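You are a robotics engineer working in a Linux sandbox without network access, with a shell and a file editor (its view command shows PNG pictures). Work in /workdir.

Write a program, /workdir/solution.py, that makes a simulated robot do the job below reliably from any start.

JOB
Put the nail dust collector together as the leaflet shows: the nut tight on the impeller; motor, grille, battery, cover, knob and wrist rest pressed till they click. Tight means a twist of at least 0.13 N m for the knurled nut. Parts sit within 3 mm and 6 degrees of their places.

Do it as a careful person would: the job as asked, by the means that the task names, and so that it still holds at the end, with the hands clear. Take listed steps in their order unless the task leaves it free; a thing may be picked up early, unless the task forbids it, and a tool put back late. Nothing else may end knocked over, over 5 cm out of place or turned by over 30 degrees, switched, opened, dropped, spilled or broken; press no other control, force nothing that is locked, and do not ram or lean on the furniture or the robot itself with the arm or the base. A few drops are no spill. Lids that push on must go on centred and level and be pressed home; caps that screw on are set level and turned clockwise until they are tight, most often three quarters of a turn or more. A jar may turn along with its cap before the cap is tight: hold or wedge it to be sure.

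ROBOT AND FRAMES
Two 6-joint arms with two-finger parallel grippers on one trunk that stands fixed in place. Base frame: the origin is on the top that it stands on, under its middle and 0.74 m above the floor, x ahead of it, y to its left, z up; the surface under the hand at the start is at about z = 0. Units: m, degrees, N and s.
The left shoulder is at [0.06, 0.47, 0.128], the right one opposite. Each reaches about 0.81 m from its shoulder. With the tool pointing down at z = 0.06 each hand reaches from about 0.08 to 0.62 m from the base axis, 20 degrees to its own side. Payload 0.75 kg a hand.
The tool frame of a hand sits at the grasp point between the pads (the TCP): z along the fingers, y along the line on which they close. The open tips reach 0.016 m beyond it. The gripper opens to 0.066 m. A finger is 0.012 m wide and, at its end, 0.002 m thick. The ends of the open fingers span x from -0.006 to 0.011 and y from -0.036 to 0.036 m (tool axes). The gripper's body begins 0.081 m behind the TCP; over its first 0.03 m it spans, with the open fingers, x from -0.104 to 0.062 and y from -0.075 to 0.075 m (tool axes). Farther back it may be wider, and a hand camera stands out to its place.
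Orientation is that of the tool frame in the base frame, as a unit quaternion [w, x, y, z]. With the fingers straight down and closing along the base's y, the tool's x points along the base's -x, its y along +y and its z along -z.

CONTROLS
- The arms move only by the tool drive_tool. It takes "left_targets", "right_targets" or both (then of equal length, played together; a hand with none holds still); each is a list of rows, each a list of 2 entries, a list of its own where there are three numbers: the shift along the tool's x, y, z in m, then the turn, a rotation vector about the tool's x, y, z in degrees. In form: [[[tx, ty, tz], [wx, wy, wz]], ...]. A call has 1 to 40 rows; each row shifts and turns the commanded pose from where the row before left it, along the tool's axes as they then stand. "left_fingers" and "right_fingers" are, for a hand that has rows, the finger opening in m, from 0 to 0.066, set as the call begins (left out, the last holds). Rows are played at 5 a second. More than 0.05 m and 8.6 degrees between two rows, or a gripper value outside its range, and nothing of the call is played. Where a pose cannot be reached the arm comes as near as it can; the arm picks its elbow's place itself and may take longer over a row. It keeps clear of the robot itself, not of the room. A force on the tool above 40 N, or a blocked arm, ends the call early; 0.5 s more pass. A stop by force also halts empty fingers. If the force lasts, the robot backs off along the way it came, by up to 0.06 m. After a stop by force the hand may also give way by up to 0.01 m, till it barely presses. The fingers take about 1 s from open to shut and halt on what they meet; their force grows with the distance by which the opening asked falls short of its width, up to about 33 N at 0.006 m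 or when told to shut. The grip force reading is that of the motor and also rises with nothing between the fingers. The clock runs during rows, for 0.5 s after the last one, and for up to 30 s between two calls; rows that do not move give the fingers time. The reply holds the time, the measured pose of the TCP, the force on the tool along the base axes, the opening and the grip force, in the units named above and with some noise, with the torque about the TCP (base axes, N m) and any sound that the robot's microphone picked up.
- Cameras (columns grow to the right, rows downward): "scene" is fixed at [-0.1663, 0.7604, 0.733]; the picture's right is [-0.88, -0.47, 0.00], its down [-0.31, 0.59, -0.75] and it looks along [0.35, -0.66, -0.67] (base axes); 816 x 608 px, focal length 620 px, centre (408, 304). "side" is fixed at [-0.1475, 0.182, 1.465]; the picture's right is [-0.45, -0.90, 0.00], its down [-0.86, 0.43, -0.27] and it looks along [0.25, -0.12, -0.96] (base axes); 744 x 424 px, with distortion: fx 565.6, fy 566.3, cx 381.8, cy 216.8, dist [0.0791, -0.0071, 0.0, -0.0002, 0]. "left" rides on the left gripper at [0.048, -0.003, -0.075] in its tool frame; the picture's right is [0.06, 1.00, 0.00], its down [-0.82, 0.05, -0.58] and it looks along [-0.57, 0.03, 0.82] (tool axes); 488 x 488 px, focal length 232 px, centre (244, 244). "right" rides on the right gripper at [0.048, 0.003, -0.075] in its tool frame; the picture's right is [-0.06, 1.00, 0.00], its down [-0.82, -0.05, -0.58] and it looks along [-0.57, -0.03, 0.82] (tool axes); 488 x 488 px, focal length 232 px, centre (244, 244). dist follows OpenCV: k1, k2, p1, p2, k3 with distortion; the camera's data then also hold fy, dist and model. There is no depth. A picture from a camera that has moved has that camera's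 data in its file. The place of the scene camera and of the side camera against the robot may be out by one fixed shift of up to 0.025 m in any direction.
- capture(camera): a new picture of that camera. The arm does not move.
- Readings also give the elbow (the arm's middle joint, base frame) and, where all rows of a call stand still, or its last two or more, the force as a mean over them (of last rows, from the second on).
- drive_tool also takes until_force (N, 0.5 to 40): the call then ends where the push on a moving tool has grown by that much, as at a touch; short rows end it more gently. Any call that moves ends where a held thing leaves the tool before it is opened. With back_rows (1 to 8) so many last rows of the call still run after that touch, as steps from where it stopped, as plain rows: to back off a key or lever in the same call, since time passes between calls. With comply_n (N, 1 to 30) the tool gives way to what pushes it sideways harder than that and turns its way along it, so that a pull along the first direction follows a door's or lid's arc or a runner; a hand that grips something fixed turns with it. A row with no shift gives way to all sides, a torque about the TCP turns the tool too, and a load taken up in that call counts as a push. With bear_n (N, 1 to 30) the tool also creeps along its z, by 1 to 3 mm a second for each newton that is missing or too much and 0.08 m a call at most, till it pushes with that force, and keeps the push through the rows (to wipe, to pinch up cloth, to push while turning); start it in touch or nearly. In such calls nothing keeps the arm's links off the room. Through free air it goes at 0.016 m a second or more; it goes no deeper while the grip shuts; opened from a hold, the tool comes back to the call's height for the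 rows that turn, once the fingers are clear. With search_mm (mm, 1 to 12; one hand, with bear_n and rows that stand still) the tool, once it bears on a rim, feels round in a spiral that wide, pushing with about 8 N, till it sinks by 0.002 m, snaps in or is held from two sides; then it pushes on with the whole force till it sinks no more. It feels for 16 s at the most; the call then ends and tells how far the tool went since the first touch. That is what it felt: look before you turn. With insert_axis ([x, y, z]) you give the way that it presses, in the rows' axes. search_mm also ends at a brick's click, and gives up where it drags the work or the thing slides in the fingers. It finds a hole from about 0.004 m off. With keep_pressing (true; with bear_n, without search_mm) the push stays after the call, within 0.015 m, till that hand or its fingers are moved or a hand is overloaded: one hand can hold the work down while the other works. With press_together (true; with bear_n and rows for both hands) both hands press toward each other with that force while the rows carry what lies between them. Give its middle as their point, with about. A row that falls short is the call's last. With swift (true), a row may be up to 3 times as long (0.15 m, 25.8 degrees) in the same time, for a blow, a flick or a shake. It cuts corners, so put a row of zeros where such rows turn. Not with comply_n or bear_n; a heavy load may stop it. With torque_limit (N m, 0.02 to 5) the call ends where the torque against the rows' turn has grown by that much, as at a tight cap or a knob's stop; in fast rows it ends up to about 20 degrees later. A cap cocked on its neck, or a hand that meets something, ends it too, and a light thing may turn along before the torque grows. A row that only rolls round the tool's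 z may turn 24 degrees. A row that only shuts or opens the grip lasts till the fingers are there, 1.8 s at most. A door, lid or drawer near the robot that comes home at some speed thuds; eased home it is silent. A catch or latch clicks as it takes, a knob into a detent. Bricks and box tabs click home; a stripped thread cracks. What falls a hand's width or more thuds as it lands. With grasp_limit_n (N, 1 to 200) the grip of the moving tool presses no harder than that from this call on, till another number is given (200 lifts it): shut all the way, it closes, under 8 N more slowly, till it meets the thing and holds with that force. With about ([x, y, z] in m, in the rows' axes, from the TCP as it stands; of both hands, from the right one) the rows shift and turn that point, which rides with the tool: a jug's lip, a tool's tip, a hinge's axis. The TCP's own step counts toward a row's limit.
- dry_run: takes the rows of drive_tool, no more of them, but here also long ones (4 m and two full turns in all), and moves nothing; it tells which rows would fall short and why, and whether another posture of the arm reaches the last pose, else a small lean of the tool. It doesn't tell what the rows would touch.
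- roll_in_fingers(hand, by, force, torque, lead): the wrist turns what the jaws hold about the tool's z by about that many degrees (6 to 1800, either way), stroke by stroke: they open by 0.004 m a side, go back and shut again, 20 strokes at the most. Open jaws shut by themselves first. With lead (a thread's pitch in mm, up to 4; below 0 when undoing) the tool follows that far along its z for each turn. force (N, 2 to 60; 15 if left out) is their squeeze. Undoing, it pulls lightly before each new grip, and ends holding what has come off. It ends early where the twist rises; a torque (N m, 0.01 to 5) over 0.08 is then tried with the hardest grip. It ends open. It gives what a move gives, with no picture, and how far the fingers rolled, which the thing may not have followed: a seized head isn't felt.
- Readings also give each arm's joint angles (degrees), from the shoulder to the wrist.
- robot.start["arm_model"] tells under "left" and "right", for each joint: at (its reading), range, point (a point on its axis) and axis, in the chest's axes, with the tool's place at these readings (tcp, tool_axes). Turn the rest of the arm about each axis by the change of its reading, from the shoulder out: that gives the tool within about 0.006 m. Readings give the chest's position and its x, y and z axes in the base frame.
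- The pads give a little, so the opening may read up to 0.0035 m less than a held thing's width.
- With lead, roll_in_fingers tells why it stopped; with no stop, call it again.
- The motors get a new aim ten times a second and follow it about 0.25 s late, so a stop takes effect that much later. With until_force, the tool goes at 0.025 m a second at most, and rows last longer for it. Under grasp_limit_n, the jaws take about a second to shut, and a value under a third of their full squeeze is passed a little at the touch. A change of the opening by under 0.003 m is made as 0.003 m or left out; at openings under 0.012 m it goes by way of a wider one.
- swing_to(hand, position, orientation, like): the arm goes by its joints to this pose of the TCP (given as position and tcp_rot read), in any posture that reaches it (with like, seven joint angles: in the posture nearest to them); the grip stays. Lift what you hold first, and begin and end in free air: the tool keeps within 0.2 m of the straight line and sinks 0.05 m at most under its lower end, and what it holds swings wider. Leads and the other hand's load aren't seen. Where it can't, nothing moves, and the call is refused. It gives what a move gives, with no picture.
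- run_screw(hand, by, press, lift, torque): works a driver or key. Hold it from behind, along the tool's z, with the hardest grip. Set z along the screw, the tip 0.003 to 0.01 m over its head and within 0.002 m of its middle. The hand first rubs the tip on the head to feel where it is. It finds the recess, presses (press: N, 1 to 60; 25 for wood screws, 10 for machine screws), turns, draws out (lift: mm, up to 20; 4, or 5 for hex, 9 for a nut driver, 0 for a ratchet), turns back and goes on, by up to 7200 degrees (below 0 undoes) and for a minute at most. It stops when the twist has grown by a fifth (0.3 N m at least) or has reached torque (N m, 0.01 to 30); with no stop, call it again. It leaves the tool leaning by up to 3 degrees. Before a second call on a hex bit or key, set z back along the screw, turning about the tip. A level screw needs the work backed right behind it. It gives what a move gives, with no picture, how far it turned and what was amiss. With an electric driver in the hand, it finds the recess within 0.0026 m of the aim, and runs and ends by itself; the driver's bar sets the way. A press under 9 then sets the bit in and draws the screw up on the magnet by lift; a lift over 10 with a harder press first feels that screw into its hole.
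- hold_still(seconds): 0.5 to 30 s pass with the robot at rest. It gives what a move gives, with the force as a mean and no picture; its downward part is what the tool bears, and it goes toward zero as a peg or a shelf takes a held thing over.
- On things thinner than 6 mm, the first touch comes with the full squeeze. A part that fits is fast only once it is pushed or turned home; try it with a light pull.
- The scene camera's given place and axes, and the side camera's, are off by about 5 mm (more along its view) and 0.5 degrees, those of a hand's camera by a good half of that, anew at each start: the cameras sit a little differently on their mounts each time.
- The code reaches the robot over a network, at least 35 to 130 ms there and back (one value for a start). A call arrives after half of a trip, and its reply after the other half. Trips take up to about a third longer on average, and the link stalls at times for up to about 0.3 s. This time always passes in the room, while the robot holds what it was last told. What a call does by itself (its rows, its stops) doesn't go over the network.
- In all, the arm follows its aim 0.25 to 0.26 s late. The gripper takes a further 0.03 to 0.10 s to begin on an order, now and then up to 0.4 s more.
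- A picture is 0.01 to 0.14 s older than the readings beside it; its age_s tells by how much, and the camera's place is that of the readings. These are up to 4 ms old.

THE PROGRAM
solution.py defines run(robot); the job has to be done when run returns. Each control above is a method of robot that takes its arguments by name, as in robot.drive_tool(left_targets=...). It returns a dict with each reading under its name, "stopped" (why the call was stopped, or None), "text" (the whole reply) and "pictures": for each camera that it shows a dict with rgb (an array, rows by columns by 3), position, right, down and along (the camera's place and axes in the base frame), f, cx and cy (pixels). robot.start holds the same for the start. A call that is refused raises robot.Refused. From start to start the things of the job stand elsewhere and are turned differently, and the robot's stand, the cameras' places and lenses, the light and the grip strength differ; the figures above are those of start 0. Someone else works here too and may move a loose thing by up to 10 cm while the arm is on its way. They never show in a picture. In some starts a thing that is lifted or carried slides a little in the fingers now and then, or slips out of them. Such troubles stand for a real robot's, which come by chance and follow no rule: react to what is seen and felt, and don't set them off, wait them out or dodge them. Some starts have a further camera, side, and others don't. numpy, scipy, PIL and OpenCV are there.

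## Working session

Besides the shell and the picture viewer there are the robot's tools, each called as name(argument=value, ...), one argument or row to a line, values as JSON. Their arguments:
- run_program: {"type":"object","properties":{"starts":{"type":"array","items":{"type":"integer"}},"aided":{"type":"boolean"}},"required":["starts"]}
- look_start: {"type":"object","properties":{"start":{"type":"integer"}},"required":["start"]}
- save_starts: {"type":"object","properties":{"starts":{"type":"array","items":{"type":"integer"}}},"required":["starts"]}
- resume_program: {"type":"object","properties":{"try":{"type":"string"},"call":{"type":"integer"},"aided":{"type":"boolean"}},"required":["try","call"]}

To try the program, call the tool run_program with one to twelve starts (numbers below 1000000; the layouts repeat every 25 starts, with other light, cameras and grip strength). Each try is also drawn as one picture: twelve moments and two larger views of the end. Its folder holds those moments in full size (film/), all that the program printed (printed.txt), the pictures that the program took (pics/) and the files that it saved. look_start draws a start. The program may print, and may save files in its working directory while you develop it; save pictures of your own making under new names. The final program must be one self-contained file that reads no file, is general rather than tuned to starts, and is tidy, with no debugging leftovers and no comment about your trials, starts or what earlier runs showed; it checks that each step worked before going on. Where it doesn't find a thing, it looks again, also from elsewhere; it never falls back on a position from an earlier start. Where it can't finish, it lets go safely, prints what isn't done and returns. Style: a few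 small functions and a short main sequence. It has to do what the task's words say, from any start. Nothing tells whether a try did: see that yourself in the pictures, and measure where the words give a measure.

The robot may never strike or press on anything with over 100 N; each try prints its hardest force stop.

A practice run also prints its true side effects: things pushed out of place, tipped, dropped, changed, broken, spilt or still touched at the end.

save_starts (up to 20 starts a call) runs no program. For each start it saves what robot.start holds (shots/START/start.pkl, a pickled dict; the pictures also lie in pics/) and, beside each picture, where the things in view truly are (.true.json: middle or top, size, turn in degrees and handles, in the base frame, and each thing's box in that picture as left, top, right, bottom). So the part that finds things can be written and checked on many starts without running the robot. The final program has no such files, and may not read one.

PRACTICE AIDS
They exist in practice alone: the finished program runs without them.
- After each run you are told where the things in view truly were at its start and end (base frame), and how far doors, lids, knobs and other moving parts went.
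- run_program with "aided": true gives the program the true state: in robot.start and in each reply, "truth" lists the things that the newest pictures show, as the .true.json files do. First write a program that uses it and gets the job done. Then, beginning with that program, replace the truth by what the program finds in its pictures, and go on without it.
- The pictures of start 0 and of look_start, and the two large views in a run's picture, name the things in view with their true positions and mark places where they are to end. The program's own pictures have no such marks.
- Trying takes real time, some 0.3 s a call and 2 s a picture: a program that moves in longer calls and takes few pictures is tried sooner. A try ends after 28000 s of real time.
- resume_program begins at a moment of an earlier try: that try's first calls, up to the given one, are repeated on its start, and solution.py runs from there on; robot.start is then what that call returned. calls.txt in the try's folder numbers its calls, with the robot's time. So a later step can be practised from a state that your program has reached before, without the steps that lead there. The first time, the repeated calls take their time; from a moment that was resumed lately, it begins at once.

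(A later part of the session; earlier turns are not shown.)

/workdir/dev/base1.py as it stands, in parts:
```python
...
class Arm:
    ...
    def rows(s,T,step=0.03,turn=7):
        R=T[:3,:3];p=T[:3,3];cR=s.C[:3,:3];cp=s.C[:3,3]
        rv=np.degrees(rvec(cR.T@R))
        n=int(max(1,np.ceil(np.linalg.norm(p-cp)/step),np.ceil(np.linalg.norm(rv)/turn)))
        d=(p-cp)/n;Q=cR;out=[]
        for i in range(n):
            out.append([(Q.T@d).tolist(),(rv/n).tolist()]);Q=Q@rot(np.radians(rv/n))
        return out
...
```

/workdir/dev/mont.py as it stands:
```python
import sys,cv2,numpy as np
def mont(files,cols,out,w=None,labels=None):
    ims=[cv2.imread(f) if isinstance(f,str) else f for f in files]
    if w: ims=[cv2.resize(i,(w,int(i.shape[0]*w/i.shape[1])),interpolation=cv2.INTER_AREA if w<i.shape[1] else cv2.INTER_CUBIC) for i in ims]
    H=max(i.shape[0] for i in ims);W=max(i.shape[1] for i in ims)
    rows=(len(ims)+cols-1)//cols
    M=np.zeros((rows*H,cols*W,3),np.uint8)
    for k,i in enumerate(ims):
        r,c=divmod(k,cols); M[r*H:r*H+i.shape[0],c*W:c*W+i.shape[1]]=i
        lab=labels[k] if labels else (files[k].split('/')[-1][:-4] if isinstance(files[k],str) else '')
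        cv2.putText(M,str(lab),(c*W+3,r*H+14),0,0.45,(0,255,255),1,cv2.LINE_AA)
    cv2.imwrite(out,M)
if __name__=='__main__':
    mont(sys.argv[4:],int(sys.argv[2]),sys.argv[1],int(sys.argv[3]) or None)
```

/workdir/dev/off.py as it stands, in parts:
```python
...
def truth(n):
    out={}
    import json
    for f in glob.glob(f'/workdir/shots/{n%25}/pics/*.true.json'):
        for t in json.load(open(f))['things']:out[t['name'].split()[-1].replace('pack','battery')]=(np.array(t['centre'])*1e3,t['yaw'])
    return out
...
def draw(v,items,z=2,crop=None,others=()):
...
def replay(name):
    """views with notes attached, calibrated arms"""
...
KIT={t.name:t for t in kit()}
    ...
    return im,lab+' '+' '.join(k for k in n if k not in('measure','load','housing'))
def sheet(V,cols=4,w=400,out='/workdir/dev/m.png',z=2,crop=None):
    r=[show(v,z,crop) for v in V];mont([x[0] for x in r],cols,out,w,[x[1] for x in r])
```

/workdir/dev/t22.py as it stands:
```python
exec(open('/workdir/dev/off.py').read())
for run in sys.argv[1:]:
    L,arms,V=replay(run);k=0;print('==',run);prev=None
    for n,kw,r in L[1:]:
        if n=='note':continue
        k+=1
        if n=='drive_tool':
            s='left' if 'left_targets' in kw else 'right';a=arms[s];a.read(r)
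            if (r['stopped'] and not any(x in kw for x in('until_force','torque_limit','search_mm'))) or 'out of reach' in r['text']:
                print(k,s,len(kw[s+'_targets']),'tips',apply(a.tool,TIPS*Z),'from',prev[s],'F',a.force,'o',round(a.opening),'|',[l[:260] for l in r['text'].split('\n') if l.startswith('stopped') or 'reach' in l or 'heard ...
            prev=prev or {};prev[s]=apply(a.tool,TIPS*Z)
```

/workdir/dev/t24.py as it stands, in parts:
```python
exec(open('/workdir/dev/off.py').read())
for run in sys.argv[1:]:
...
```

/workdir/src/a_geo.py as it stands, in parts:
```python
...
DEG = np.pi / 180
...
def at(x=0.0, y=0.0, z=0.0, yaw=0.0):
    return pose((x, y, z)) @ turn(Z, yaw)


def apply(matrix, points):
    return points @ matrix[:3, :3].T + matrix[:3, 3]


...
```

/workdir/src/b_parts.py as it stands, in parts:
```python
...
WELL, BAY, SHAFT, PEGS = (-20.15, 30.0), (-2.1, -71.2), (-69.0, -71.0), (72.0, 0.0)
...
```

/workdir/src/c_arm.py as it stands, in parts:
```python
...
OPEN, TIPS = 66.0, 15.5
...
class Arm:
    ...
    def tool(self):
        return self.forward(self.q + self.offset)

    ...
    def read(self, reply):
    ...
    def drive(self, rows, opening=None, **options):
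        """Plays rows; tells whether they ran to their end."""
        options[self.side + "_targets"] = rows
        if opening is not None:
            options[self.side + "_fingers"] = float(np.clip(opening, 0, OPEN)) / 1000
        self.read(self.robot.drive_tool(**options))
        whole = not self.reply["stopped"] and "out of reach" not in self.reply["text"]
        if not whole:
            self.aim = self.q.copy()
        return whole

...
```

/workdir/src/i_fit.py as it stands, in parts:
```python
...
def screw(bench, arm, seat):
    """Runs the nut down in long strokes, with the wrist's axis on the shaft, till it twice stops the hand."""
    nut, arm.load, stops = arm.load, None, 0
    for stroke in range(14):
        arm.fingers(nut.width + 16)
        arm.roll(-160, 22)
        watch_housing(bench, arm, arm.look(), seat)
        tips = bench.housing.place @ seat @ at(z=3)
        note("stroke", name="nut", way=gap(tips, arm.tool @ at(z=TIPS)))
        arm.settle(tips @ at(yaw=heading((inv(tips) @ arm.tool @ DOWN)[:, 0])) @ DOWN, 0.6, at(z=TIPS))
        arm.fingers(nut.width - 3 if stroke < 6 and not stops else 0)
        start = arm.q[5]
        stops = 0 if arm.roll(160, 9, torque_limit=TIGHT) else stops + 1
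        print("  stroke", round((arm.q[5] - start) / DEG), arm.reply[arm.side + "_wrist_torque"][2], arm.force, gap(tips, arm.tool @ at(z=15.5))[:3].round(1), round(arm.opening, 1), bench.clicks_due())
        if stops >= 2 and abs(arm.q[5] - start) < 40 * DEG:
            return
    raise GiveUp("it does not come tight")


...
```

```bash
cd /workdir && cut -c1-150 runs/016_start11/printed.txt | head -50; cat > dev/t25.py <<'E'
exec(open('/workdir/dev/off.py').read())
for run in sys.argv[1:]:
    L,arms,V=replay(run);k=0;print('==',run);H=None;on=False;t=0
    for n,kw,r in L[1:]:
        if n=='note':
            if kw['tag']=='housing':H=kw['place']
            if kw['tag']=='stroke':on=True
            if kw['tag']=='after':on=False
            continue
        k+=1
        if n=='drive_tool':
            s='left' if 'left_targets' in kw else 'right';a=arms[s];a.read(r)
            if on:
                T=H@at(*WELL,39);g=apply(a.tool,TIPS*Z)-T[:3,3];rows=kw[s+'_targets']
                kind='fing' if s+'_fingers' in kw else 'TURN' if 'torque_limit' in kw else 'back' if rows[0][0]==[0,0,0] and rows[0][1][2] else 'move'
                if kind!='move' or r.get('heard'):print(k,kind,round(r['time']-t,1),g.round(1),'tilt',(a.tool[:2,2]/DEG).round(1),'F',a.force,'T',r[s+'_wrist_torque'][2],'o',round(a.opening,1),r[s+'_grip_force'],'q5',round(a.q[5]/DEG),(r.get('heard') or '')[:20],(r['stopped'] or '')[:90])
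            t=r['time']
E
python dev/t25.py 016_start2 016_start7
```

```text
motor right 7.5 False 158
motor right 4.4 True 197
  tap [-0.9 -1.5 -1.3] [-0.4  0.8 -1.1] [-0.4 -3.7  6.3] 0
  tap [ 1.  -0.  -2.2] [-0.3 -0.2 -0.3] [-0.2 -3.3  6. ] 0
  home [ 1.7  2.  -6.2] [-0.8  0.  -0.4] due 0
  seen [-0.6 -0.9 -0.3] [-0.8 -0.9 -0.2] 0.65
impeller left 0.1 True 291
  tap [ -0.    0.6 -10. ] [ 0.9 -0.2  0. ] [-1.3  6.  -0.4] 0
  home [ 0.2 -0.4 -2. ] [ 1.1 -0.1  0.2] due 0
  seen [ 0.4 -0.5 -3. ] [ 0.1 -0.3 -0. ] 0.77
nut right 1.2 True 356
Trouble with the nut: the fingers met something.
nut right 1.2 True 372
  tap [-0.9 -0.7 -2.6] [-0.5 -0.3  0.3] [-1.8 -7.   4.9] 0
  stroke 320 0.04 [0.8 3.6 0.5] [-0.1  0.5 -1.5] 22.9 0
  stroke 48 -0.03 [-0.4 -0.7  0.1] [ 4.9 -3.8 -2. ] 21.0 0
  stroke 319 0.05 [-0.4  0.6  0.1] [-0.6 -0.   1.1] 22.5 0
  stroke 44 0.06 [ 1.9 -0.2  1.3] [ 5.5 -3.  -0.5] 20.8 0
  stroke 318 0.08 [-0.7  0.2  1.4] [ 0.7 -0.4  0.4] 22.3 0
  stroke 319 0.07 [-2.  -2.9  2.2] [ 0.  -0.9 -2.2] 22.9 1
  stroke 318 0.1 [2.  4.8 2.7] [-0.3 -1.8 -2. ] 22.9 0
  stroke 319 0.08 [-0.2 -5.7  0.1] [0.7 0.1 0.1] 22.5 0
  stroke 319 0.09 [-1.  -6.1  0.3] [ 0.7 -0.1 -0.8] 22.5 0
  stroke 319 0.05 [-0.2 -0.5 -0.1] [ 0.2  1.8 -1.3] 22.9 0
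  stroke 319 0.07 [-1.5 -5.2 -0.1] [ 0.4 -0.5 -1.2] 22.3 0
  stroke 300 -0.13 [-0.9 -3.8  0.4] [-1.7  0.8 -1.5] 22.5 1
  stroke 34 0.07 [3.1 0.9 1.9] [ 4.9 -1.   2. ] 0.0 1
  seen [-0.   0.4 -1.7] [ 0.4 -0.9  0. ] 0.66
filter left 0.1 True 739
  tap [-0.3  0.4 -6.9] [ 0.6  0.1 -0. ] [0.4 3.4 0.8] 0
  home [-0.  -0.5 -1.1] [ 0.3 -0.1  0.1] due 0
  seen [0.2 0.7 0.9] [ 0.1 -1.9 -0.2] 0.73
grille left 0.1 True 800
  tap [-1.1  0.3 -1.2] [-0.2  1.  -0. ] [-0.6  5.3  6.4] 0
  tap [ 0.3  0.  -4.9] [-0.  -0.5  0.1] [-1.6  4.7  4.4] 0
  home [ 0.7  1.3 -0.5] [-1.8  0.2  0.2] due 0
  seen [0.5 0.8 0.7] [-1.2 -0.2 -0.1] 0.6
battery right 0.6 True 955
  tap [ 1.  -0.5 -5.9] [-0.6  1.3 -0.1] [-0.9 -1.7 -0.4] 0
  home [ 3.9 -0.2 -4.1] [ 0.1 -0.8  0.3] due 0
  seen [ 0.5  0.2 -1.4] [-0.   0.7  0. ] 0.95
cover right 0.9 True 1033
Trouble with the cover: the fingers met something.
cover right 1.6 True 1054
Trouble with the cover: the fingers met something.
cover right 1.6 True 1069
Trouble with the cover: the fingers met something.
cover right 1.7 True 1093
Trouble with the cover: the fingers met something.
Trouble with the cover: the right arm was stopped on its way.
== 016_start2
225 fing 2.6 [-1.5 -1.7 -0.1] tilt [-0.2 -0.5] F [-2.1 -5.5  0.4] T 0.0 o 22.7 11.9 q5 -159  
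226 TURN 10.6 [-1.  -2.  -0.8] tilt [-0.2 -0.7] F [-0.5 -2.2  0.7] T 0.12 o 22.7 12.8 q5 159 pop 
227 fing 2.0 [-1.  -1.8 -0.6] tilt [-0.2 -0.5] F [-1.7 -6.5 -0.4] T 0.09 o 39.6 0.0 q5 160 snap 
228 back 3.6 [-0.6 -0.5 -0.4] tilt [-0.1 -0.3] F [-0.2 -0.8 -0.3] T -0.05 o 39.6 0.1 q5 -159  
232 move 2.0 [-5.3  5.4  9.3] tilt [0.6 1.4] F [-2.5  1.7 14.3] T -0.15 o 39.4 0.1 q5 -159 pop 
233 move 2.2 [ 9.  -3.4 -3.9] tilt [0.4 0.2] F [-1.7  0.3  2.1] T -0.15 o 40.0 1.2 q5 -159 snap 
238 fing 2.0 [-1.4 -2.1 -1.7] tilt [-0.2 -0.3] F [-0.3  2.5  0.8] T -0.03 o 22.9 12.2 q5 -159  
239 TURN 10.6 [-2.  -2.2 -1.4] tilt [-0.2 -0.6] F [0.5 0.6 4. ] T 0.1 o 22.7 12.1 q5 159 pop 
240 fing 2.0 [-2.1 -1.3 -0.9] tilt [-0.3 -0.3] F [-2.8 -7.5 -0.8] T 0.07 o 39.8 0.1 q5 160  
241 back 3.6 [-0.7 -0.5 -0.9] tilt [-0. -0.] F [-0.4 -1.9  0.7] T -0.04 o 39.8 0.1 q5 -159  
244 fing 2.0 [-0.1 -1.7 -0.7] tilt [ 0.2 -0.2] F [-0.8 -2.2  2.8] T -0.03 o 23.1 14.6 q5 -159  
245 TURN 10.6 [ 0.1 -1.2 -2.2] tilt [ 0.2 -0.2] F [1.9 4.8 5.3] T 0.12 o 23.1 14.2 q5 160  
246 fing 2.0 [ 0.2 -1.  -3.2] tilt [ 0.2 -0.2] F [1.2 4.4 1.2] T 0.08 o 40.0 0.1 q5 160  
247 back 3.7 [-0.1 -2.4 -3.6] tilt [ 0.  -0.5] F [-1.4 -5.1  1.4] T -0.11 o 40.0 0.0 q5 -160  
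250 fing 2.0 [ 0.4 -0.6 -0.6] tilt [0.3 0. ] F [-2.1 -2.8  1.5] T -0.06 o 23.1 14.8 q5 -160  
251 TURN 10.2 [-0.  -0.3 -2.1] tilt [ 0.2 -0.1] F [-0.7 -0.1  3.9] T 0.09 o 22.7 13.5 q5 160  
252 fing 2.0 [ 0.3 -0.5 -2.4] tilt [ 0.2 -0.2] F [-0.6  0.3  1.3] T 0.1 o 39.6 0.1 q5 160  
253 back 3.7 [ 1.  -2.2 -3.3] tilt [ 0.2 -0.5] F [-1.7 -3.1  0.2] T -0.09 o 39.6 0.0 q5 -159  
256 fing 2.4 [ 1.  -0.2  0.8] tilt [-0.1  0.1] F [-1.8 -2.5  1.7] T -0.02 o 23.1 15.5 q5 -160  
257 TURN 8.6 [ 0.3  0.7 -0.2] tilt [-0.   0.2] F [2.2 5.9 5.9] T 0.08 o 23.0 15.5 q5 159  
258 fing 2.0 [ 0.2 -0.4 -1.6] tilt [-0.2 -0. ] F [-0.7 -0.6  1.1] T 0.04 o 40.0 0.0 q5 160  
259 back 3.5 [ 1.3 -1.3 -3.6] tilt [-0.2 -0.3] F [0.4 2.1 1.4] T -0.1 o 40.0 0.0 q5 -159  
263 fing 2.0 [-0.5 -0.3 -1.4] tilt [ 0.2 -0.2] F [0.9 2.9 2. ] T -0.03 o 23.0 15.2 q5 -159  
264 TURN 9.7 [-0.3 -0.1 -1.5] tilt [ 0.2 -0.2] F [ 0.5 -1.  -0.3] T 0.13 o 22.9 14.7 q5 159  
265 fing 2.1 [-1.  -0.3 -1.5] tilt [ 0.1 -0.2] F [ 0.2 -2.   0.4] T 0.09 o 39.9 0.0 q5 160  
266 back 3.5 [-0.3  0.1 -1.6] tilt [ 0.3 -0.1] F [-1.2 -3.7  0.3] T -0.03 o 39.9 0.2 q5 -159  
268 fing 2.4 [-0.3  0.4 -1.5] tilt [0.3 0.1] F [0.5 3.4 2.9] T 0.01 o 22.4 33.3 q5 -160  
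269 TURN 8.1 [-0.6  0.4 -2. ] tilt [0.3 0.1] F [2.  6.2 1.6] T -0.13 o 22.4 33.1 q5 129  stopped in row 34 (right hand): the torque grew by the amount asked; the commanded pose is
270 fing 2.2 [-1.4 -1.6 -1.8] tilt [ 0.1 -0.5] F [-1.3 -7.1 -1. ] T -0.09 o 40.3 0.0 q5 129  
271 back 3.4 [-0.4 -0.3 -1.3] tilt [ 0.3 -0.1] F [0.3 0.  0.6] T -0.04 o 40.3 0.2 q5 -160  
273 fing 2.4 [-0.1  0.8 -1.2] tilt [0.3 0. ] F [0.9 4.  1.7] T -0.13 o 22.7 33.2 q5 -160  
274 TURN 1.5 [ 0.1  0.5 -1.3] tilt [0.3 0. ] F [2.7 6.1 4.4] T -0.17 o 22.2 32.9 q5 -141  stopped in row 3 (right hand): the torque grew by the amount asked; the commanded pose is 
275 move 3.6 [ 1.3  1.6 -4.4] tilt [1.1 1.8] F [-2.9 -8.3 32.3] T -0.01 o 22.2 32.8 q5 -141 snap 
277 fing 2.0 [ 0.4  1.4 -3.7] tilt [1.1 1.9] F [-1.4 -3.6 -0.3] T -0.06 o 34.2 0.1 q5 -141  
279 fing 2.2 [-3.   0.2 92.2] tilt [0.3 1.7] F [-0.6 -1.1 -2.5] T -0.1 o 66.0 0.1 q5 -141  
== 016_start7
163 fing 2.1 [0.3 0.3 0.7] tilt [0.3 0. ] F [-0.6 -0.8  4.1] T -0.05 o 22.8 9.6 q5 -159  
164 TURN 7.9 [ 0.2  0.3 -0.7] tilt [ 0.1 -0. ] F [-1.  -1.   4.6] T 0.08 o 22.8 9.1 q5 160  
165 fing 1.9 [-0.3 -0.4 -2.2] tilt [-0.  -0.3] F [-2.7 -1.5  0.8] T -0.01 o 39.8 0.0 q5 160  
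166 back 3.6 [-0.1 -1.9 -3.2] tilt [-0.1 -0.6] F [-0.8 -0.8  0.5] T -0.07 o 39.8 0.1 q5 -159  
173 fing 1.9 [-0.8 -0.7 -0.5] tilt [ 0.1 -0.6] F [0.1 1.5 2.5] T -0.02 o 23.5 12.6 q5 -159  
174 TURN 8.2 [-0.9 -2.  -1.2] tilt [-0.1 -0.8] F [0.7 1.1 4.2] T 0.09 o 23.5 12.5 q5 160  
175 fing 1.9 [ 0.2 -1.4 -1.3] tilt [ 0.3 -0.7] F [-0.6 -0.6 -0.7] T 0.03 o 40.5 0.0 q5 160  
176 back 3.5 [-0.  -1.5 -1.3] tilt [ 0.1 -0.7] F [-0.6 -1.5 -0.2] T -0.03 o 40.5 0.0 q5 -159  
179 fing 2.1 [-0.7 -0.9 -1.5] tilt [-0.4 -0.8] F [0.5 2.1 2.1] T -0.03 o 22.8 8.9 q5 -159  
180 TURN 8.2 [-1.  -2.  -2.3] tilt [-0.4 -0.9] F [-2.  -2.2  0.7] T 0.11 o 22.8 8.9 q5 160  
181 fing 1.9 [-0.4 -1.3 -2.2] tilt [-0.2 -0.8] F [-0.6 -1.1  0.5] T 0.0 o 39.8 0.2 q5 160  
182 back 3.6 [ 0.  -1.2 -2.1] tilt [-0.1 -0.8] F [-0.9 -0.7  0.6] T -0.01 o 39.8 0.1 q5 -159  
185 fing 2.0 [-0.2 -0.3 -2. ] tilt [-0.5 -0.8] F [-1.7 -0.5  0.6] T -0.02 o 23.1 12.7 q5 -159  
186 TURN 12.5 [-0.2 -0.1 -2.7] tilt [-0.4 -0.8] F [0.4 4.  1.6] T 0.07 o 23.1 12.7 q5 160  
187 fing 2.0 [-0.8 -0.9 -2.8] tilt [-0.5 -0.9] F [-0.6 -1.  -0.3] T 0.04 o 40.1 0.0 q5 160  
188 back 3.6 [ 0.3 -1.  -3. ] tilt [-0.3 -0.9] F [ 0.3 -0.5 -0.4] T -0.06 o 40.1 0.1 q5 -159  
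191 fing 2.1 [-0.6 -0.6 -1.3] tilt [-0.  -0.1] F [-3.5 -2.2  2. ] T 0.09 o 23.1 11.8 q5 -159  
192 TURN 7.8 [-0.3 -0.6 -2.5] tilt [-0.1 -0.1] F [-0.2  1.8  2.7] T 0.06 o 23.1 11.5 q5 160  
193 fing 2.0 [-0.5 -1.9 -2.7] tilt [-0.2 -0.3] F [-1.9 -0.4  0.4] T 0.05 o 40.1 0.1 q5 160  
194 back 3.5 [ 0.3 -2.8 -3.5] tilt [-0.1 -0.5] F [-0.5 -1.3  0.9] T -0.08 o 40.1 0.1 q5 -159  
198 fing 1.9 [-1.2 -1.4 -1.4] tilt [-0.2 -0.6] F [0.8 3.1 1.1] T -0.02 o 22.8 12.0 q5 -159  
199 TURN 8.0 [-1.9 -3.3 -2.1] tilt [-0.5 -1. ] F [-1.6 -3.9  2.8] T 0.08 o 22.8 11.9 q5 160 pop 
200 fing 2.2 [-0.6 -2.  -2.3] tilt [-0.1 -0.5] F [-0.2 -0.8  0.6] T 0.03 o 39.8 0.0 q5 160 snap 
201 back 3.5 [-0.1 -1.  -2.2] tilt [ 0.1 -0.3] F [2.4 4.  0.3] T -0.03 o 39.8 0.2 q5 -159  
205 fing 2.1 [-0.3 -0.7  0.7] tilt [0.3 0. ] F [-2.9 -4.3  0.4] T -0.03 o 22.8 33.1 q5 -158  
206 TURN 6.9 [-0.1 -2.4 -0.1] tilt [ 0.4 -0.5] F [0.3 0.9 1.7] T -0.28 o 22.8 33.3 q5 101  stopped in row 30 (right hand): the torque grew by the amount asked; the commanded pose is
207 fing 2.0 [-0.4 -1.9 -0.1] tilt [ 0.3 -0.3] F [0.  0.4 0.6] T -0.04 o 39.8 0.1 q5 100  
208 back 2.9 [-0.2 -2.9 -0.3] tilt [ 0.2 -0.5] F [-0.6  0.5  0.1] T 0.01 o 39.8 0.1 q5 -160  
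221 fing 2.2 [-0.6 -0.7  0.5] tilt [ 0.2 -0.1] F [-1.1 -3.8 -0.5] T -0.03 o 22.4 33.0 q5 -160  
222 TURN 1.1 [0.1 0.1 0.4] tilt [ 0.4 -0. ] F [-0.2  1.   1.4] T -0.3 o 22.1 33.1 q5 -147 pop stopped in row 3 (right hand): the torque grew by the amount asked; the commanded pose is 
223 move 3.6 [ 2.2  1.2 -4.7] tilt [1.4 1.5] F [-4.8 -9.8 31.8] T -0.05 o 22.1 33.1 q5 -148 snap 
225 fing 2.0 [ 1.7  2.  -4. ] tilt [1.4 1.9] F [-0.1  1.6 -0.5] T -0.03 o 34.3 0.1 q5 -148  
227 fing 2.2 [ 0.6  2.  86.8] tilt [1.  1.3] F [ 0.4  0.4 -1.8] T 0.01 o 66.0 0.0 q5 -147  
```

```bash
cd /workdir && sed -i 's/if kind!=.move. or r.get(.heard.):/if ALL or kind!="move" or r.get("heard"):/; s/^for run in sys.argv\[1:\]:/ALL=int(os.environ.get("ALL",0))\nfor run in sys.argv[1:]:/' dev/t25.py && ALL=1 python dev/t25.py 016_start11 | cut -c1-150 | sed -n '1,32p;92,130p'
```

```text
== 016_start11
190 move 2.5 [ 0.6 -1.2 -1.6] tilt [ 0.3 -0.5] F [-0.7 -3.1  2. ] T -0.06 o 40.3 0.1 q5 -160  
191 move 2.3 [-0.5 -0.1 -1.9] tilt [-0.1 -0.2] F [0.8 3.4 1.5] T -0.06 o 40.3 0.1 q5 -160  
192 fing 2.0 [ 0.1  0.2 -2. ] tilt [ 0.1 -0.1] F [2.  6.7 3.6] T 0.03 o 23.1 8.3 q5 -160  
193 TURN 7.9 [-0.1  0.5 -1.5] tilt [ 0.1 -0. ] F [0.8 3.6 0.5] T 0.04 o 22.9 8.0 q5 160  
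194 fing 2.2 [ 0.3  0.3 -1.8] tilt [ 0.1 -0. ] F [-0.5 -1.2  0.4] T 0.0 o 39.9 0.2 q5 160  
195 back 3.6 [ 0.  -0.1 -2.1] tilt [ 0.  -0.2] F [ 0.3 -0.9 -0.3] T -0.08 o 39.9 0.0 q5 -159  
197 fing 2.5 [ 3.  -2.8 -2. ] tilt [ 0.3 -0.7] F [-0.1 -5.2  0. ] T 0.02 o 21.8 3.0 q5 -159  
198 TURN 2.2 [ 4.9 -3.8 -2. ] tilt [ 0.1 -0.8] F [-0.4 -0.7  0.1] T -0.03 o 21.0 0.8 q5 -112  stopped in row 6 (right hand): the held thing left the t
199 fing 2.0 [ 5.7 -4.2 -2. ] tilt [ 0.5 -1. ] F [1.  0.5 0.1] T 0.07 o 39.9 0.1 q5 -112  
200 back 1.2 [ 5.7 -2.6 -2.1] tilt [ 0.4 -0.4] F [1.3 4.2 0.5] T -0.04 o 39.9 0.0 q5 -160  
202 move 2.5 [-1.3  1.8  6.9] tilt [0.  0.8] F [-1.  -0.7  1.6] T -0.05 o 39.9 0.0 q5 -159  
203 move 2.2 [-0.4 -0.2  3. ] tilt [-0.1  0.2] F [-0.8  2.2  2.2] T -0.09 o 39.9 0.1 q5 -160  
204 move 2.2 [1.3 0.8 0.4] tilt [0.2 0.2] F [0.1 0.3 2.4] T -0.07 o 39.9 0.1 q5 -159  
205 move 2.2 [0.6 0.1 0.5] tilt [0.1 0. ] F [-1.  -2.4  0.5] T 0.0 o 39.9 0.1 q5 -159  
206 move 2.3 [-0.5 -0.2  0.7] tilt [-0.3 -0. ] F [-1.  -3.7  0.4] T -0.03 o 39.9 0.0 q5 -160  
207 fing 2.0 [ 0.1 -0.   0.6] tilt [-0. -0.] F [-0.9 -3.3 -0.5] T -0.02 o 22.5 32.8 q5 -159  
208 TURN 7.8 [-0.6 -0.   1.1] tilt [-0.2 -0.1] F [-0.4  0.6  0.1] T 0.05 o 22.5 33.4 q5 159  
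209 fing 2.1 [-1.   0.   0.9] tilt [-0.4 -0. ] F [0.5 1.9 0.8] T 0.04 o 40.3 0.1 q5 159  
210 back 3.7 [-0.  -0.4 -0.1] tilt [-0.2 -0.1] F [-0.9 -3.7 -0.9] T -0.05 o 40.3 0.2 q5 -160  
212 move 2.5 [-0.6 -1.   0.2] tilt [-0.3 -0.1] F [-0.9 -1.8  0.2] T -0.04 o 40.3 0.1 q5 -160  
213 move 2.2 [-0.1 -0.4 -0.8] tilt [-0.2 -0.1] F [ 0.2  0.6 -1.2] T -0.01 o 40.3 0.0 q5 -160  
214 fing 2.2 [ 3.  -1.2 -0.5] tilt [0.1 0. ] F [ 0.9 -3.  -0.7] T -0.05 o 22.5 7.1 q5 -160  
215 TURN 1.5 [ 5.5 -3.  -0.5] tilt [ 0.2 -0.4] F [ 1.9 -0.2  1.3] T 0.06 o 20.8 1.5 q5 -116  stopped in row 6 (right hand): the held thing left the to
216 fing 2.1 [ 6.5 -3.5 -0.8] tilt [ 0.3 -0.4] F [-0.4 -2.2  0.4] T 0.01 o 39.9 0.0 q5 -116  
217 back 1.2 [ 5.9 -4.  -0.8] tilt [ 0.1 -0.6] F [-1.  -3.  -0.4] T -0.05 o 39.9 0.1 q5 -159  
219 move 2.5 [0.  1.1 1.5] tilt [0.2 0.3] F [0.  1.5 2.2] T -0.09 o 39.9 0.0 q5 -158  
220 move 2.2 [-0.5 -1.1  1.3] tilt [-0.  -0.3] F [-0.1 -0.1  0.6] T -0.05 o 39.9 0.1 q5 -159  
221 move 2.4 [-1.2 -0.8  1.2] tilt [-0.1 -0.1] F [-0.3 -2.1  0.3] T 0.03 o 39.9 0.1 q5 -159  
222 move 2.2 [0.2 1.4 0.6] tilt [0.2 0.5] F [0.3 5.1 0.7] T -0.08 o 39.9 0.0 q5 -159  
223 move 2.3 [0.3 0.5 0.8] tilt [0.2 0. ] F [1.6 4.9 1.3] T -0.09 o 39.9 0.0 q5 -159  
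224 fing 2.2 [-0.   1.   0.4] tilt [0.  0.4] F [0.1 3.8 2.2] T 0.02 o 22.3 33.2 q5 -159  
292 move 2.4 [ 0.5 -0.1  0.5] tilt [ 0.4 -1.4] F [-0.8 -2.7 -0.1] T 0.0 o 40.3 0.0 q5 -161  
293 move 2.3 [1.8 2.1 2.1] tilt [ 0.1 -0.2] F [-0.9  0.9  2.6] T -0.08 o 40.3 0.0 q5 -161  
294 move 2.2 [ 0.3 -1.1 -3.1] tilt [ 0.1 -0.6] F [-1.8 -3.4  1. ] T -0.06 o 40.3 0.1 q5 -160  
295 move 2.3 [1.5 0.1 1.3] tilt [ 0.3 -0.1] F [0.1 1.1 2.4] T -0.02 o 40.3 0.0 q5 -160  
296 move 2.2 [-1.6 -0.3  0.7] tilt [-0.6 -0.3] F [-0.7 -0.7 -0.2] T -0.1 o 40.3 0.2 q5 -160  
297 move 2.2 [0.2 0.4 0.1] tilt [-0.2 -0.1] F [0.7 4.9 1.5] T 0.0 o 40.3 0.0 q5 -160  
298 fing 2.2 [ 0.1  0.2 -0. ] tilt [-0.1 -0.2] F [1.1 3.2 0.6] T 0.06 o 22.3 33.3 q5 -160  
299 TURN 2.1 [ 4.9 -1.   2. ] tilt [ 0.3 -0.2] F [3.1 0.9 1.9] T 0.07 o 0.0 23.0 q5 -126 pop stopped in row 4 (right hand): the held thing left the to
300 move 3.9 [ 20.5   6.6 -14.4] tilt [1.9 3.7] F [ 0.  -8.7 29.4] T -0.05 o 0.0 23.5 q5 -126 snap 
301 move 1.0 [ 20.4   6.5 -13.9] tilt [1.9 3.6] F [1.6 2.6 3.8] T 0.02 o 0.0 23.2 q5 -126  stopped in row 1 (right hand): the force on the tool change
302 fing 2.0 [ 19.    9.3 -13.6] tilt [1.9 4.4] F [ 0.7  4.6 -0.6] T -0.03 o 12.0 0.1 q5 -126  
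303 move 3.0 [15.9  7.6 81.7] tilt [1.1 3.3] F [ 0.   1.8 -1.5] T 0.08 o 12.0 0.1 q5 -126  
304 fing 2.5 [16.3  8.2 82.5] tilt [1.2 3.4] F [ 0.3  0.  -2.6] T 0.1 o 65.9 0.0 q5 -126  
```

```bash
cd /workdir && python - <<'E'
exec(open('/workdir/dev/off.py').read())
L,arms,V=replay('016_start7')
k=0
for n,kw,r in L[1:]:
    if n=='note':continue
    k+=1
    if k in(206,222):print(r['text'][:1200]);print([x for x in r.keys()])
for v in V:
    if 160<v.call<232 and v.truth:
        t=v.truth['things'] if isinstance(v.truth,dict) else v.truth
        print(v.call,[(x['name'].split()[-1],np.round(np.array(x['centre'])*1e3,1).tolist(),x.get('yaw')) for x in t if x['name'].split()[-1] in('nut','motor','impeller','housing')])
print([x for x in t if 'nut' in x['name']])
E
```

```text
time: 490.9
left_position: [0.3224, 0.4712, 0.2869]
left_tcp_rot: [-0.07, 0.022, 0.997, -0.021]
left_ft_force: [0.3, 0.3, -1.2]
left_wrist_torque: [0.0, -0.04, 0.03]
left_width: 0.066
left_grip_force: 0.0
left_joint angles: [-1.7, -12.1, 0.0, 92.4, 2.1, 107.9, -3.8]
left_elbow: [0.0549, 0.47, 0.4339]
right_position: [0.2831, -0.0766, 0.0563]
right_tcp_rot: [-0.018, 0.364, 0.931, 0.012]
right_ft_force: [0.3, 0.9, 1.7]
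right_wrist_torque: [0.0, 0.05, -0.28]
right_width: 0.0228
right_grip_force: 33.3
right_joint angles: [59.4, 23.7, 0.0, 90.5, 2.5, 64.8, 101.0]
right_elbow: [0.1491, -0.3189, 0.3789]
right joints allow a turn about the tool's z of: [70.0, -270.0]
chest position: [0.0, 0.0, 0.1281]
chest axes: [[1.0, 0.0, 0.0], [0.0, 1.0, 0.0], [0.0, 0.0, 1.0]]
stopped in row 30 (right hand): the torque grew by the amount asked; the commanded pose is now the measured one
['stopped', 'text', 'time', 'left_position', 'left_tcp_rot', 'left_ft_force', 'left_wrist_torque', 'left_width', 'left_grip_force', 'left_joint angles', 'left_elbow', 'right_position', 'right_tcp_rot', 'right_ft_force', 'right_wrist_torque', 'right_width', 'right_grip_force', 'right_joint angles', 'right_elbow', "right joints allow a turn about the tool's z of", 'chest position', 'chest axes', 'stopped in row 30 (right hand)', 'truth', 'pictures']
time: 523.0
left_position: [0.3224, 0.4712, 0.287]
left_tcp_rot: [-0.07, 0.022, 0.997, -0.021]
left_ft_force: [-0.3, -0.9, 1.0]
left_wrist_torque: [-0.01, 0.01, 0.02]
left_width: 0.066
left_grip_force: 0.1
left_joint angles: [-1.7, -12.1, 0.0, 92.4, 2.1, 107.9, -3.8]
left_elbow: [0.0549, 0.47, 0.4339]
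right_position: [0.2816, -0.0759, 0.0567]
right_tcp_rot: [-0.024, 0.975, 0.222, -0.007]
right_ft_force: [-0.2, 1.0, 1.4]
right_wrist_torque: [-0.05, 0.08, -0.3]
right_width: 0.0221
right_grip_force: 33.1
right_joint angles: [59.5, 23.4, 0.0, 91.0, 2.8, 64.3, -147.4]
right_elbow: [0.1482, -0.32, 0.38]
right joints allow a turn about the tool's z of: [320.0, -20.0]
chest position: [0.0, 0.0, 0.1281]
chest axes: [[1.0, 0.0, 0.0], [0.0, 1.0, 0.0], [0.0, 0.0, 1.0]]
heard: pop
stopped in row 3 (right hand): the torque grew by the amount asked; the commanded pose is now the measured one
['stopped', 'text', 'time', 'left_position', 'left_tcp_rot', 'left_ft_force', 'left_wrist_torque', 'left_width', 'left_grip_force', 'left_joint angles', 'left_elbow', 'right_position', 'right_tcp_rot', 'right_ft_force', 'right_wrist_torque', 'right_width', 'right_grip_force', 'right_joint angles', 'right_elbow', "right joints allow a turn about the tool's z of", 'chest position', 'chest axes', 'heard', 'stopped in row 3 (right hand)', 'truth', 'pictures']
161 [('impeller', [290.0, -70.0, 30.0], -101.0), ('motor', [290.0, -70.0, 26.0], 1.0), ('nut', [290.0, -70.0, 47.0], 93.0), ('housing', [310.0, -100.0, 41.0], -90.0)]
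167 [('impeller', [290.0, -70.0, 30.0], -101.0), ('motor', [290.0, -70.0, 26.0], 1.0), ('nut', [290.0, -70.0, 46.0], 134.0), ('housing', [310.0, -100.0, 41.0], -90.0)]
177 [('impeller', [289.0, -71.0, 30.0], -101.0), ('motor', [289.0, -71.0, 26.0], 1.0), ('nut', [289.0, -71.0, 45.0], 176.0), ('housing', [309.0, -101.0, 41.0], -89.0)]
183 [('impeller', [288.0, -72.0, 30.0], -100.0), ('motor', [288.0, -72.0, 26.0], 2.0), ('nut', [288.0, -72.0, 44.0], -141.0), ('housing', [308.0, -102.0, 41.0], -89.0)]
189 [('impeller', [288.0, -72.0, 30.0], -100.0), ('motor', [288.0, -72.0, 26.0], 2.0), ('nut', [288.0, -72.0, 43.0], -100.0), ('housing', [308.0, -102.0, 41.0], -89.0)]
195 [('impeller', [288.0, -72.0, 30.0], -100.0), ('motor', [288.0, -72.0, 26.0], 2.0), ('nut', [288.0, -72.0, 42.0], -57.0), ('housing', [308.0, -102.0, 41.0], -89.0)]
202 [('impeller', [286.0, -74.0, 30.0], -100.0), ('motor', [286.0, -74.0, 26.0], 2.0), ('nut', [286.0, -74.0, 41.0], -17.0), ('housing', [307.0, -103.0, 41.0], -88.0)]
209 [('impeller', [284.0, -76.0, 30.0], -99.0), ('motor', [284.0, -76.0, 26.0], 3.0), ('nut', [284.0, -76.0, 40.0], 85.0), ('housing', [305.0, -105.0, 41.0], -87.0)]
228 [('impeller', [284.0, -76.0, 30.0], -97.0), ('motor', [284.0, -76.0, 26.0], 5.0), ('nut', [284.0, -76.0, 41.0], 78.0), ('housing', [305.0, -105.0, 41.0], -87.0)]
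230 [('impeller', [284.0, -76.0, 30.0], -97.0), ('motor', [284.0, -76.0, 26.0], 5.0), ('nut', [284.0, -76.0, 41.0], 78.0), ('housing', [305.0, -105.0, 41.0], -87.0)]
[{'name': 'knurled nut', 'centre': [0.284, -0.076, 0.041], 'size': [0.024, 0.024, 0.009], 'yaw': 78.0, 'tilt': 0, 'foot_top_z': [0.036, 0.045]}]
```

```bash
cd /workdir && cat > dev/t26.py <<'E'
exec(open('/workdir/dev/off.py').read())
L,arms,V=replay(sys.argv[1]);lo,hi=int(sys.argv[2]),int(sys.argv[3]);ims=[];labs=[]
for v in V:
    if lo<=v.call<=hi and 'stroke' in v.notes:
        H=v.notes['housing']['place'];S=H@at(*WELL,41)
        t=[x for x in (v.truth['things'] if isinstance(v.truth,dict) else v.truth) if 'nut' in x['name']]
        print(v.call,'shaft in tool',apply(inv(v.tool),S[:3,3]),'tool x',v.tool[:2,0],[(x['centre'],x['yaw'],x['tilt']) for x in t])
        im=draw(v,[(KIT['nut'].shape,H@at(*WELL,t[0]['centre'][2]*1e3-4.5))],4,70);ims.append(im);labs.append(str(v.call))
mont(ims,4,'/workdir/dev/m.png',450,labs)
E
python dev/t26.py 016_start11 180 300
```

```text
189 shaft in tool [-0.34  1.14 12.42] tool x [0.53 0.85] [([0.189, 0.026, 0.048], 136.0, 43)]
196 shaft in tool [ 0.21 -0.37 11.47] tool x [0.54 0.84] [([0.191, 0.027, 0.048], 159.0, 47)]
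201 shaft in tool [-0.72 -6.21 11.43] tool x [0.54 0.84] [([0.188, 0.026, 0.048], 130.0, 47)]
211 shaft in tool [ 0.67 -0.27 13.49] tool x [0.53 0.85] [([0.191, 0.025, 0.048], 165.0, 47)]
218 shaft in tool [-0.29 -6.98 12.49] tool x [0.54 0.84] [([0.189, 0.026, 0.048], 132.0, 47)]
228 shaft in tool [ 0.39 -1.16 13.81] tool x [0.53 0.85] [([0.191, 0.025, 0.048], 151.0, 47)]
241 shaft in tool [-1.13 -1.02 11.08] tool x [0.54 0.84] [([0.19, 0.03, 0.046], 175.0, 0)]
248 shaft in tool [-0.74 -1.21 11.6 ] tool x [0.54 0.84] [([0.189, 0.029, 0.045], -144.0, 0)]
259 shaft in tool [-0.46  0.18 13.7 ] tool x [0.54 0.84] [([0.189, 0.029, 0.044], -100.0, 0)]
264 shaft in tool [ 0.08  0.   12.72] tool x [0.54 0.84] [([0.189, 0.029, 0.043], -61.0, 0)]
269 shaft in tool [ 0.28 -0.1  11.13] tool x [0.54 0.84] [([0.188, 0.029, 0.042], -20.0, 0)]
284 shaft in tool [-1.43 -0.19 12.37] tool x [0.54 0.84] [([0.188, 0.029, 0.041], 23.0, 0)]
291 shaft in tool [ 0.3   0.73 12.08] tool x [0.52 0.85] [([0.188, 0.028, 0.04], 111.0, 0)]
```

View /workdir/dev/m.png

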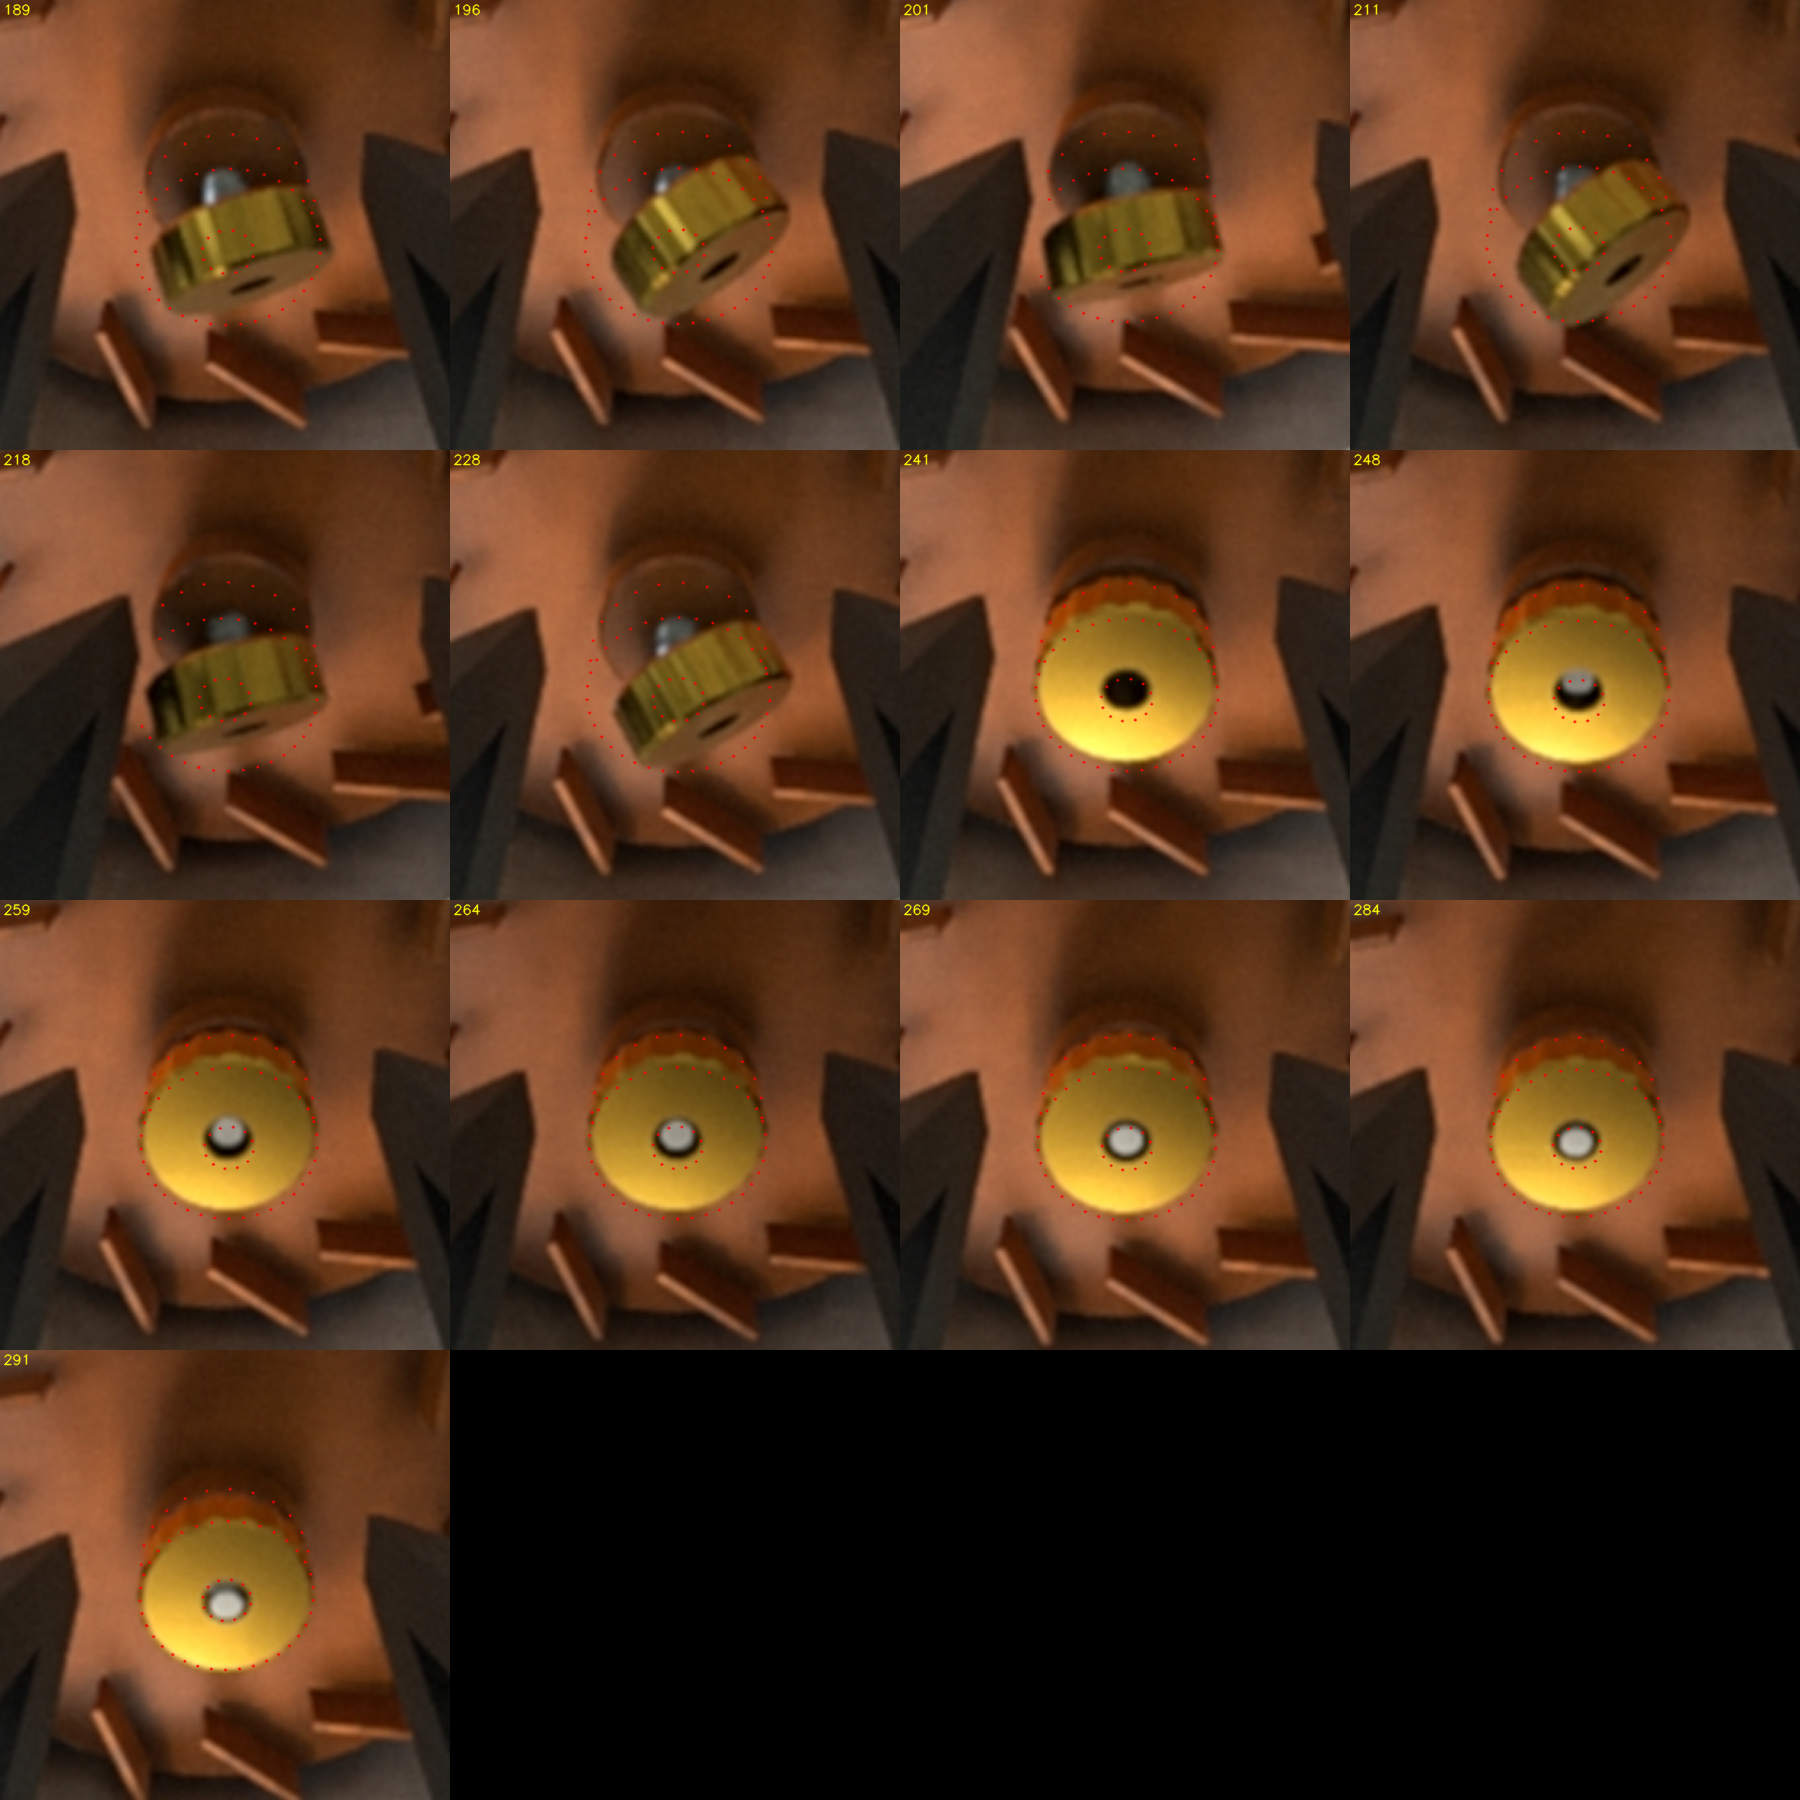

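```bash
cd /workdir && ls -la dev/*.png | awk '{print $5,$9}' | head -40; ls dev/*.py | tr '\n' ' '; ALL=1 python dev/t22.py 016_start11 | cut -c1-420 | tail -12
```

```text
2525717 dev/m.png
443429 dev/m0.png
401792 dev/m14.png
913426 dev/m2.png
dev/an1.py dev/ba.py dev/base0.py dev/base1.py dev/f1.py dev/f2.py dev/geo.py dev/h1.py dev/h2.py dev/h3.py dev/h4.py dev/hook.py dev/k1.py dev/k2.py dev/k3.py dev/k4.py dev/k5.py dev/lay.py dev/leaf.py dev/lg.py dev/mont.py dev/off.py dev/p1.py dev/p2.py dev/plot.py dev/sh.py dev/st.py dev/t1.py dev/t10.py dev/t11.py dev/t12.py dev/t13.py dev/t14.py dev/t15.py dev/t16.py dev/t17.py dev/t18.py dev/t19.py dev/t2.py dev/t20.py dev/t21.py dev/t22.py dev/t23.py dev/t24.py dev/t25.py dev/t26.py dev/t3.py dev/t4.py dev/t5.py dev/t6.py dev/t7.py dev/t8.py dev/t9.py dev/v1.py dev/x1.py dev/x2.py dev/x3.py dev/x4.py dev/x5.py dev/x6.py 501 right 8 tips [ 153.32 -346.35   27.15] from [ 153.32 -346.26   27.15] F [-1.6  1.8  1.1] o 55 | ["right hand out of reach, approached as far as the arm can: row 1 (row 1: the arm would meet the robot's body; short by 0.012 m and 3.0 degrees)"]
506 right 11 tips [ 154.3  -344.34   37.39] from [ 149.38 -332.91   93.48] F [-0.2  1.5  2.7] o 55 | ["right hand out of reach, approached as far as the arm can: row 7 (row 7: the arm would meet the robot's body; short by 0.004 m and 0.0 degrees)"]
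520 right 9 tips [ 154.   -345.45   28.31] from [ 154.   -345.25   28.41] F [-1.1  2.4  2.4] o 55 | ["right hand out of reach, approached as far as the arm can: row 2 (row 2: the arm would meet the robot's body; short by 0.004 m and 0.0 degrees)"]
522 right 12 tips [ 157.81 -343.56   28.59] from [ 156.8  -343.96   28.54] F [1.3 0.9 3.2] o 65 | ["right hand out of reach, approached as far as the arm can: row 1 (row 1: the arm would meet the robot's body; short by 0.004 m and 1.0 degrees)", "stopped in row 1 (right hand): the arm was blocked (hand on the robot's body); the commanded pose is now the measured one"]
523 right 8 tips [ 157.85 -343.21   28.69] from [ 157.81 -343.56   28.59] F [2.3 0.9 1.8] o 66 | ["right hand out of reach, approached as far as the arm can: row 1 (row 1: the arm would meet the robot's body; short by 0.005 m and 3.0 degrees)"]
524 right 8 tips [ 157.94 -343.05   28.77] from [ 157.85 -343.21   28.69] F [1.9 0.2 1.7] o 66 | ["right hand out of reach, approached as far as the arm can: row 1 (row 1: the arm would meet the robot's body; short by 0.006 m and 3.0 degrees)"]
525 right 8 tips [ 157.94 -343.05   28.87] from [ 157.94 -343.05   28.77] F [1.2 1.4 2.6] o 66 | ["right hand out of reach, approached as far as the arm can: row 1 (row 1: the arm would meet the robot's body; short by 0.007 m and 3.0 degrees)"]
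526 right 8 tips [ 157.61 -342.93   28.6 ] from [ 157.94 -343.05   28.87] F [0.7 0.7 1.9] o 66 | ["right hand out of reach, approached as far as the arm can: row 1 (row 1: the arm would meet the robot's body; short by 0.006 m and 3.0 degrees)"]
527 right 8 tips [ 157.61 -342.83   28.6 ] from [ 157.61 -342.93   28.6 ] F [0.1 1.  2.4] o 66 | ["right hand out of reach, approached as far as the arm can: row 1 (row 1: the arm would meet the robot's body; short by 0.006 m and 3.0 degrees)"]
528 right 8 tips [ 157.56 -343.47   27.53] from [ 157.61 -342.83   28.6 ] F [-0.5  1.   3.1] o 66 | ["right hand out of reach, approached as far as the arm can: row 1 (row 1: the arm would meet the robot's body; short by 0.005 m and 3.0 degrees)"]
531 right 12 tips [ 157.73 -343.19   27.56] from [ 157.73 -343.29   27.46] F [0.4 1.  1.4] o 66 | ["right hand out of reach, approached as far as the arm can: row 1 (row 1: the arm would meet the robot's body; short by 0.007 m and 2.0 degrees)"]
532 right 25 tips [ 157.73 -343.19   27.56] from [ 157.73 -343.19   27.56] F [-0.2  1.  -0.1] o 66 | ["right hand out of reach, approached as far as the arm can: row 1 (row 1: the arm would meet the robot's body; short by 0.011 m and 2.0 degrees)"]
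```

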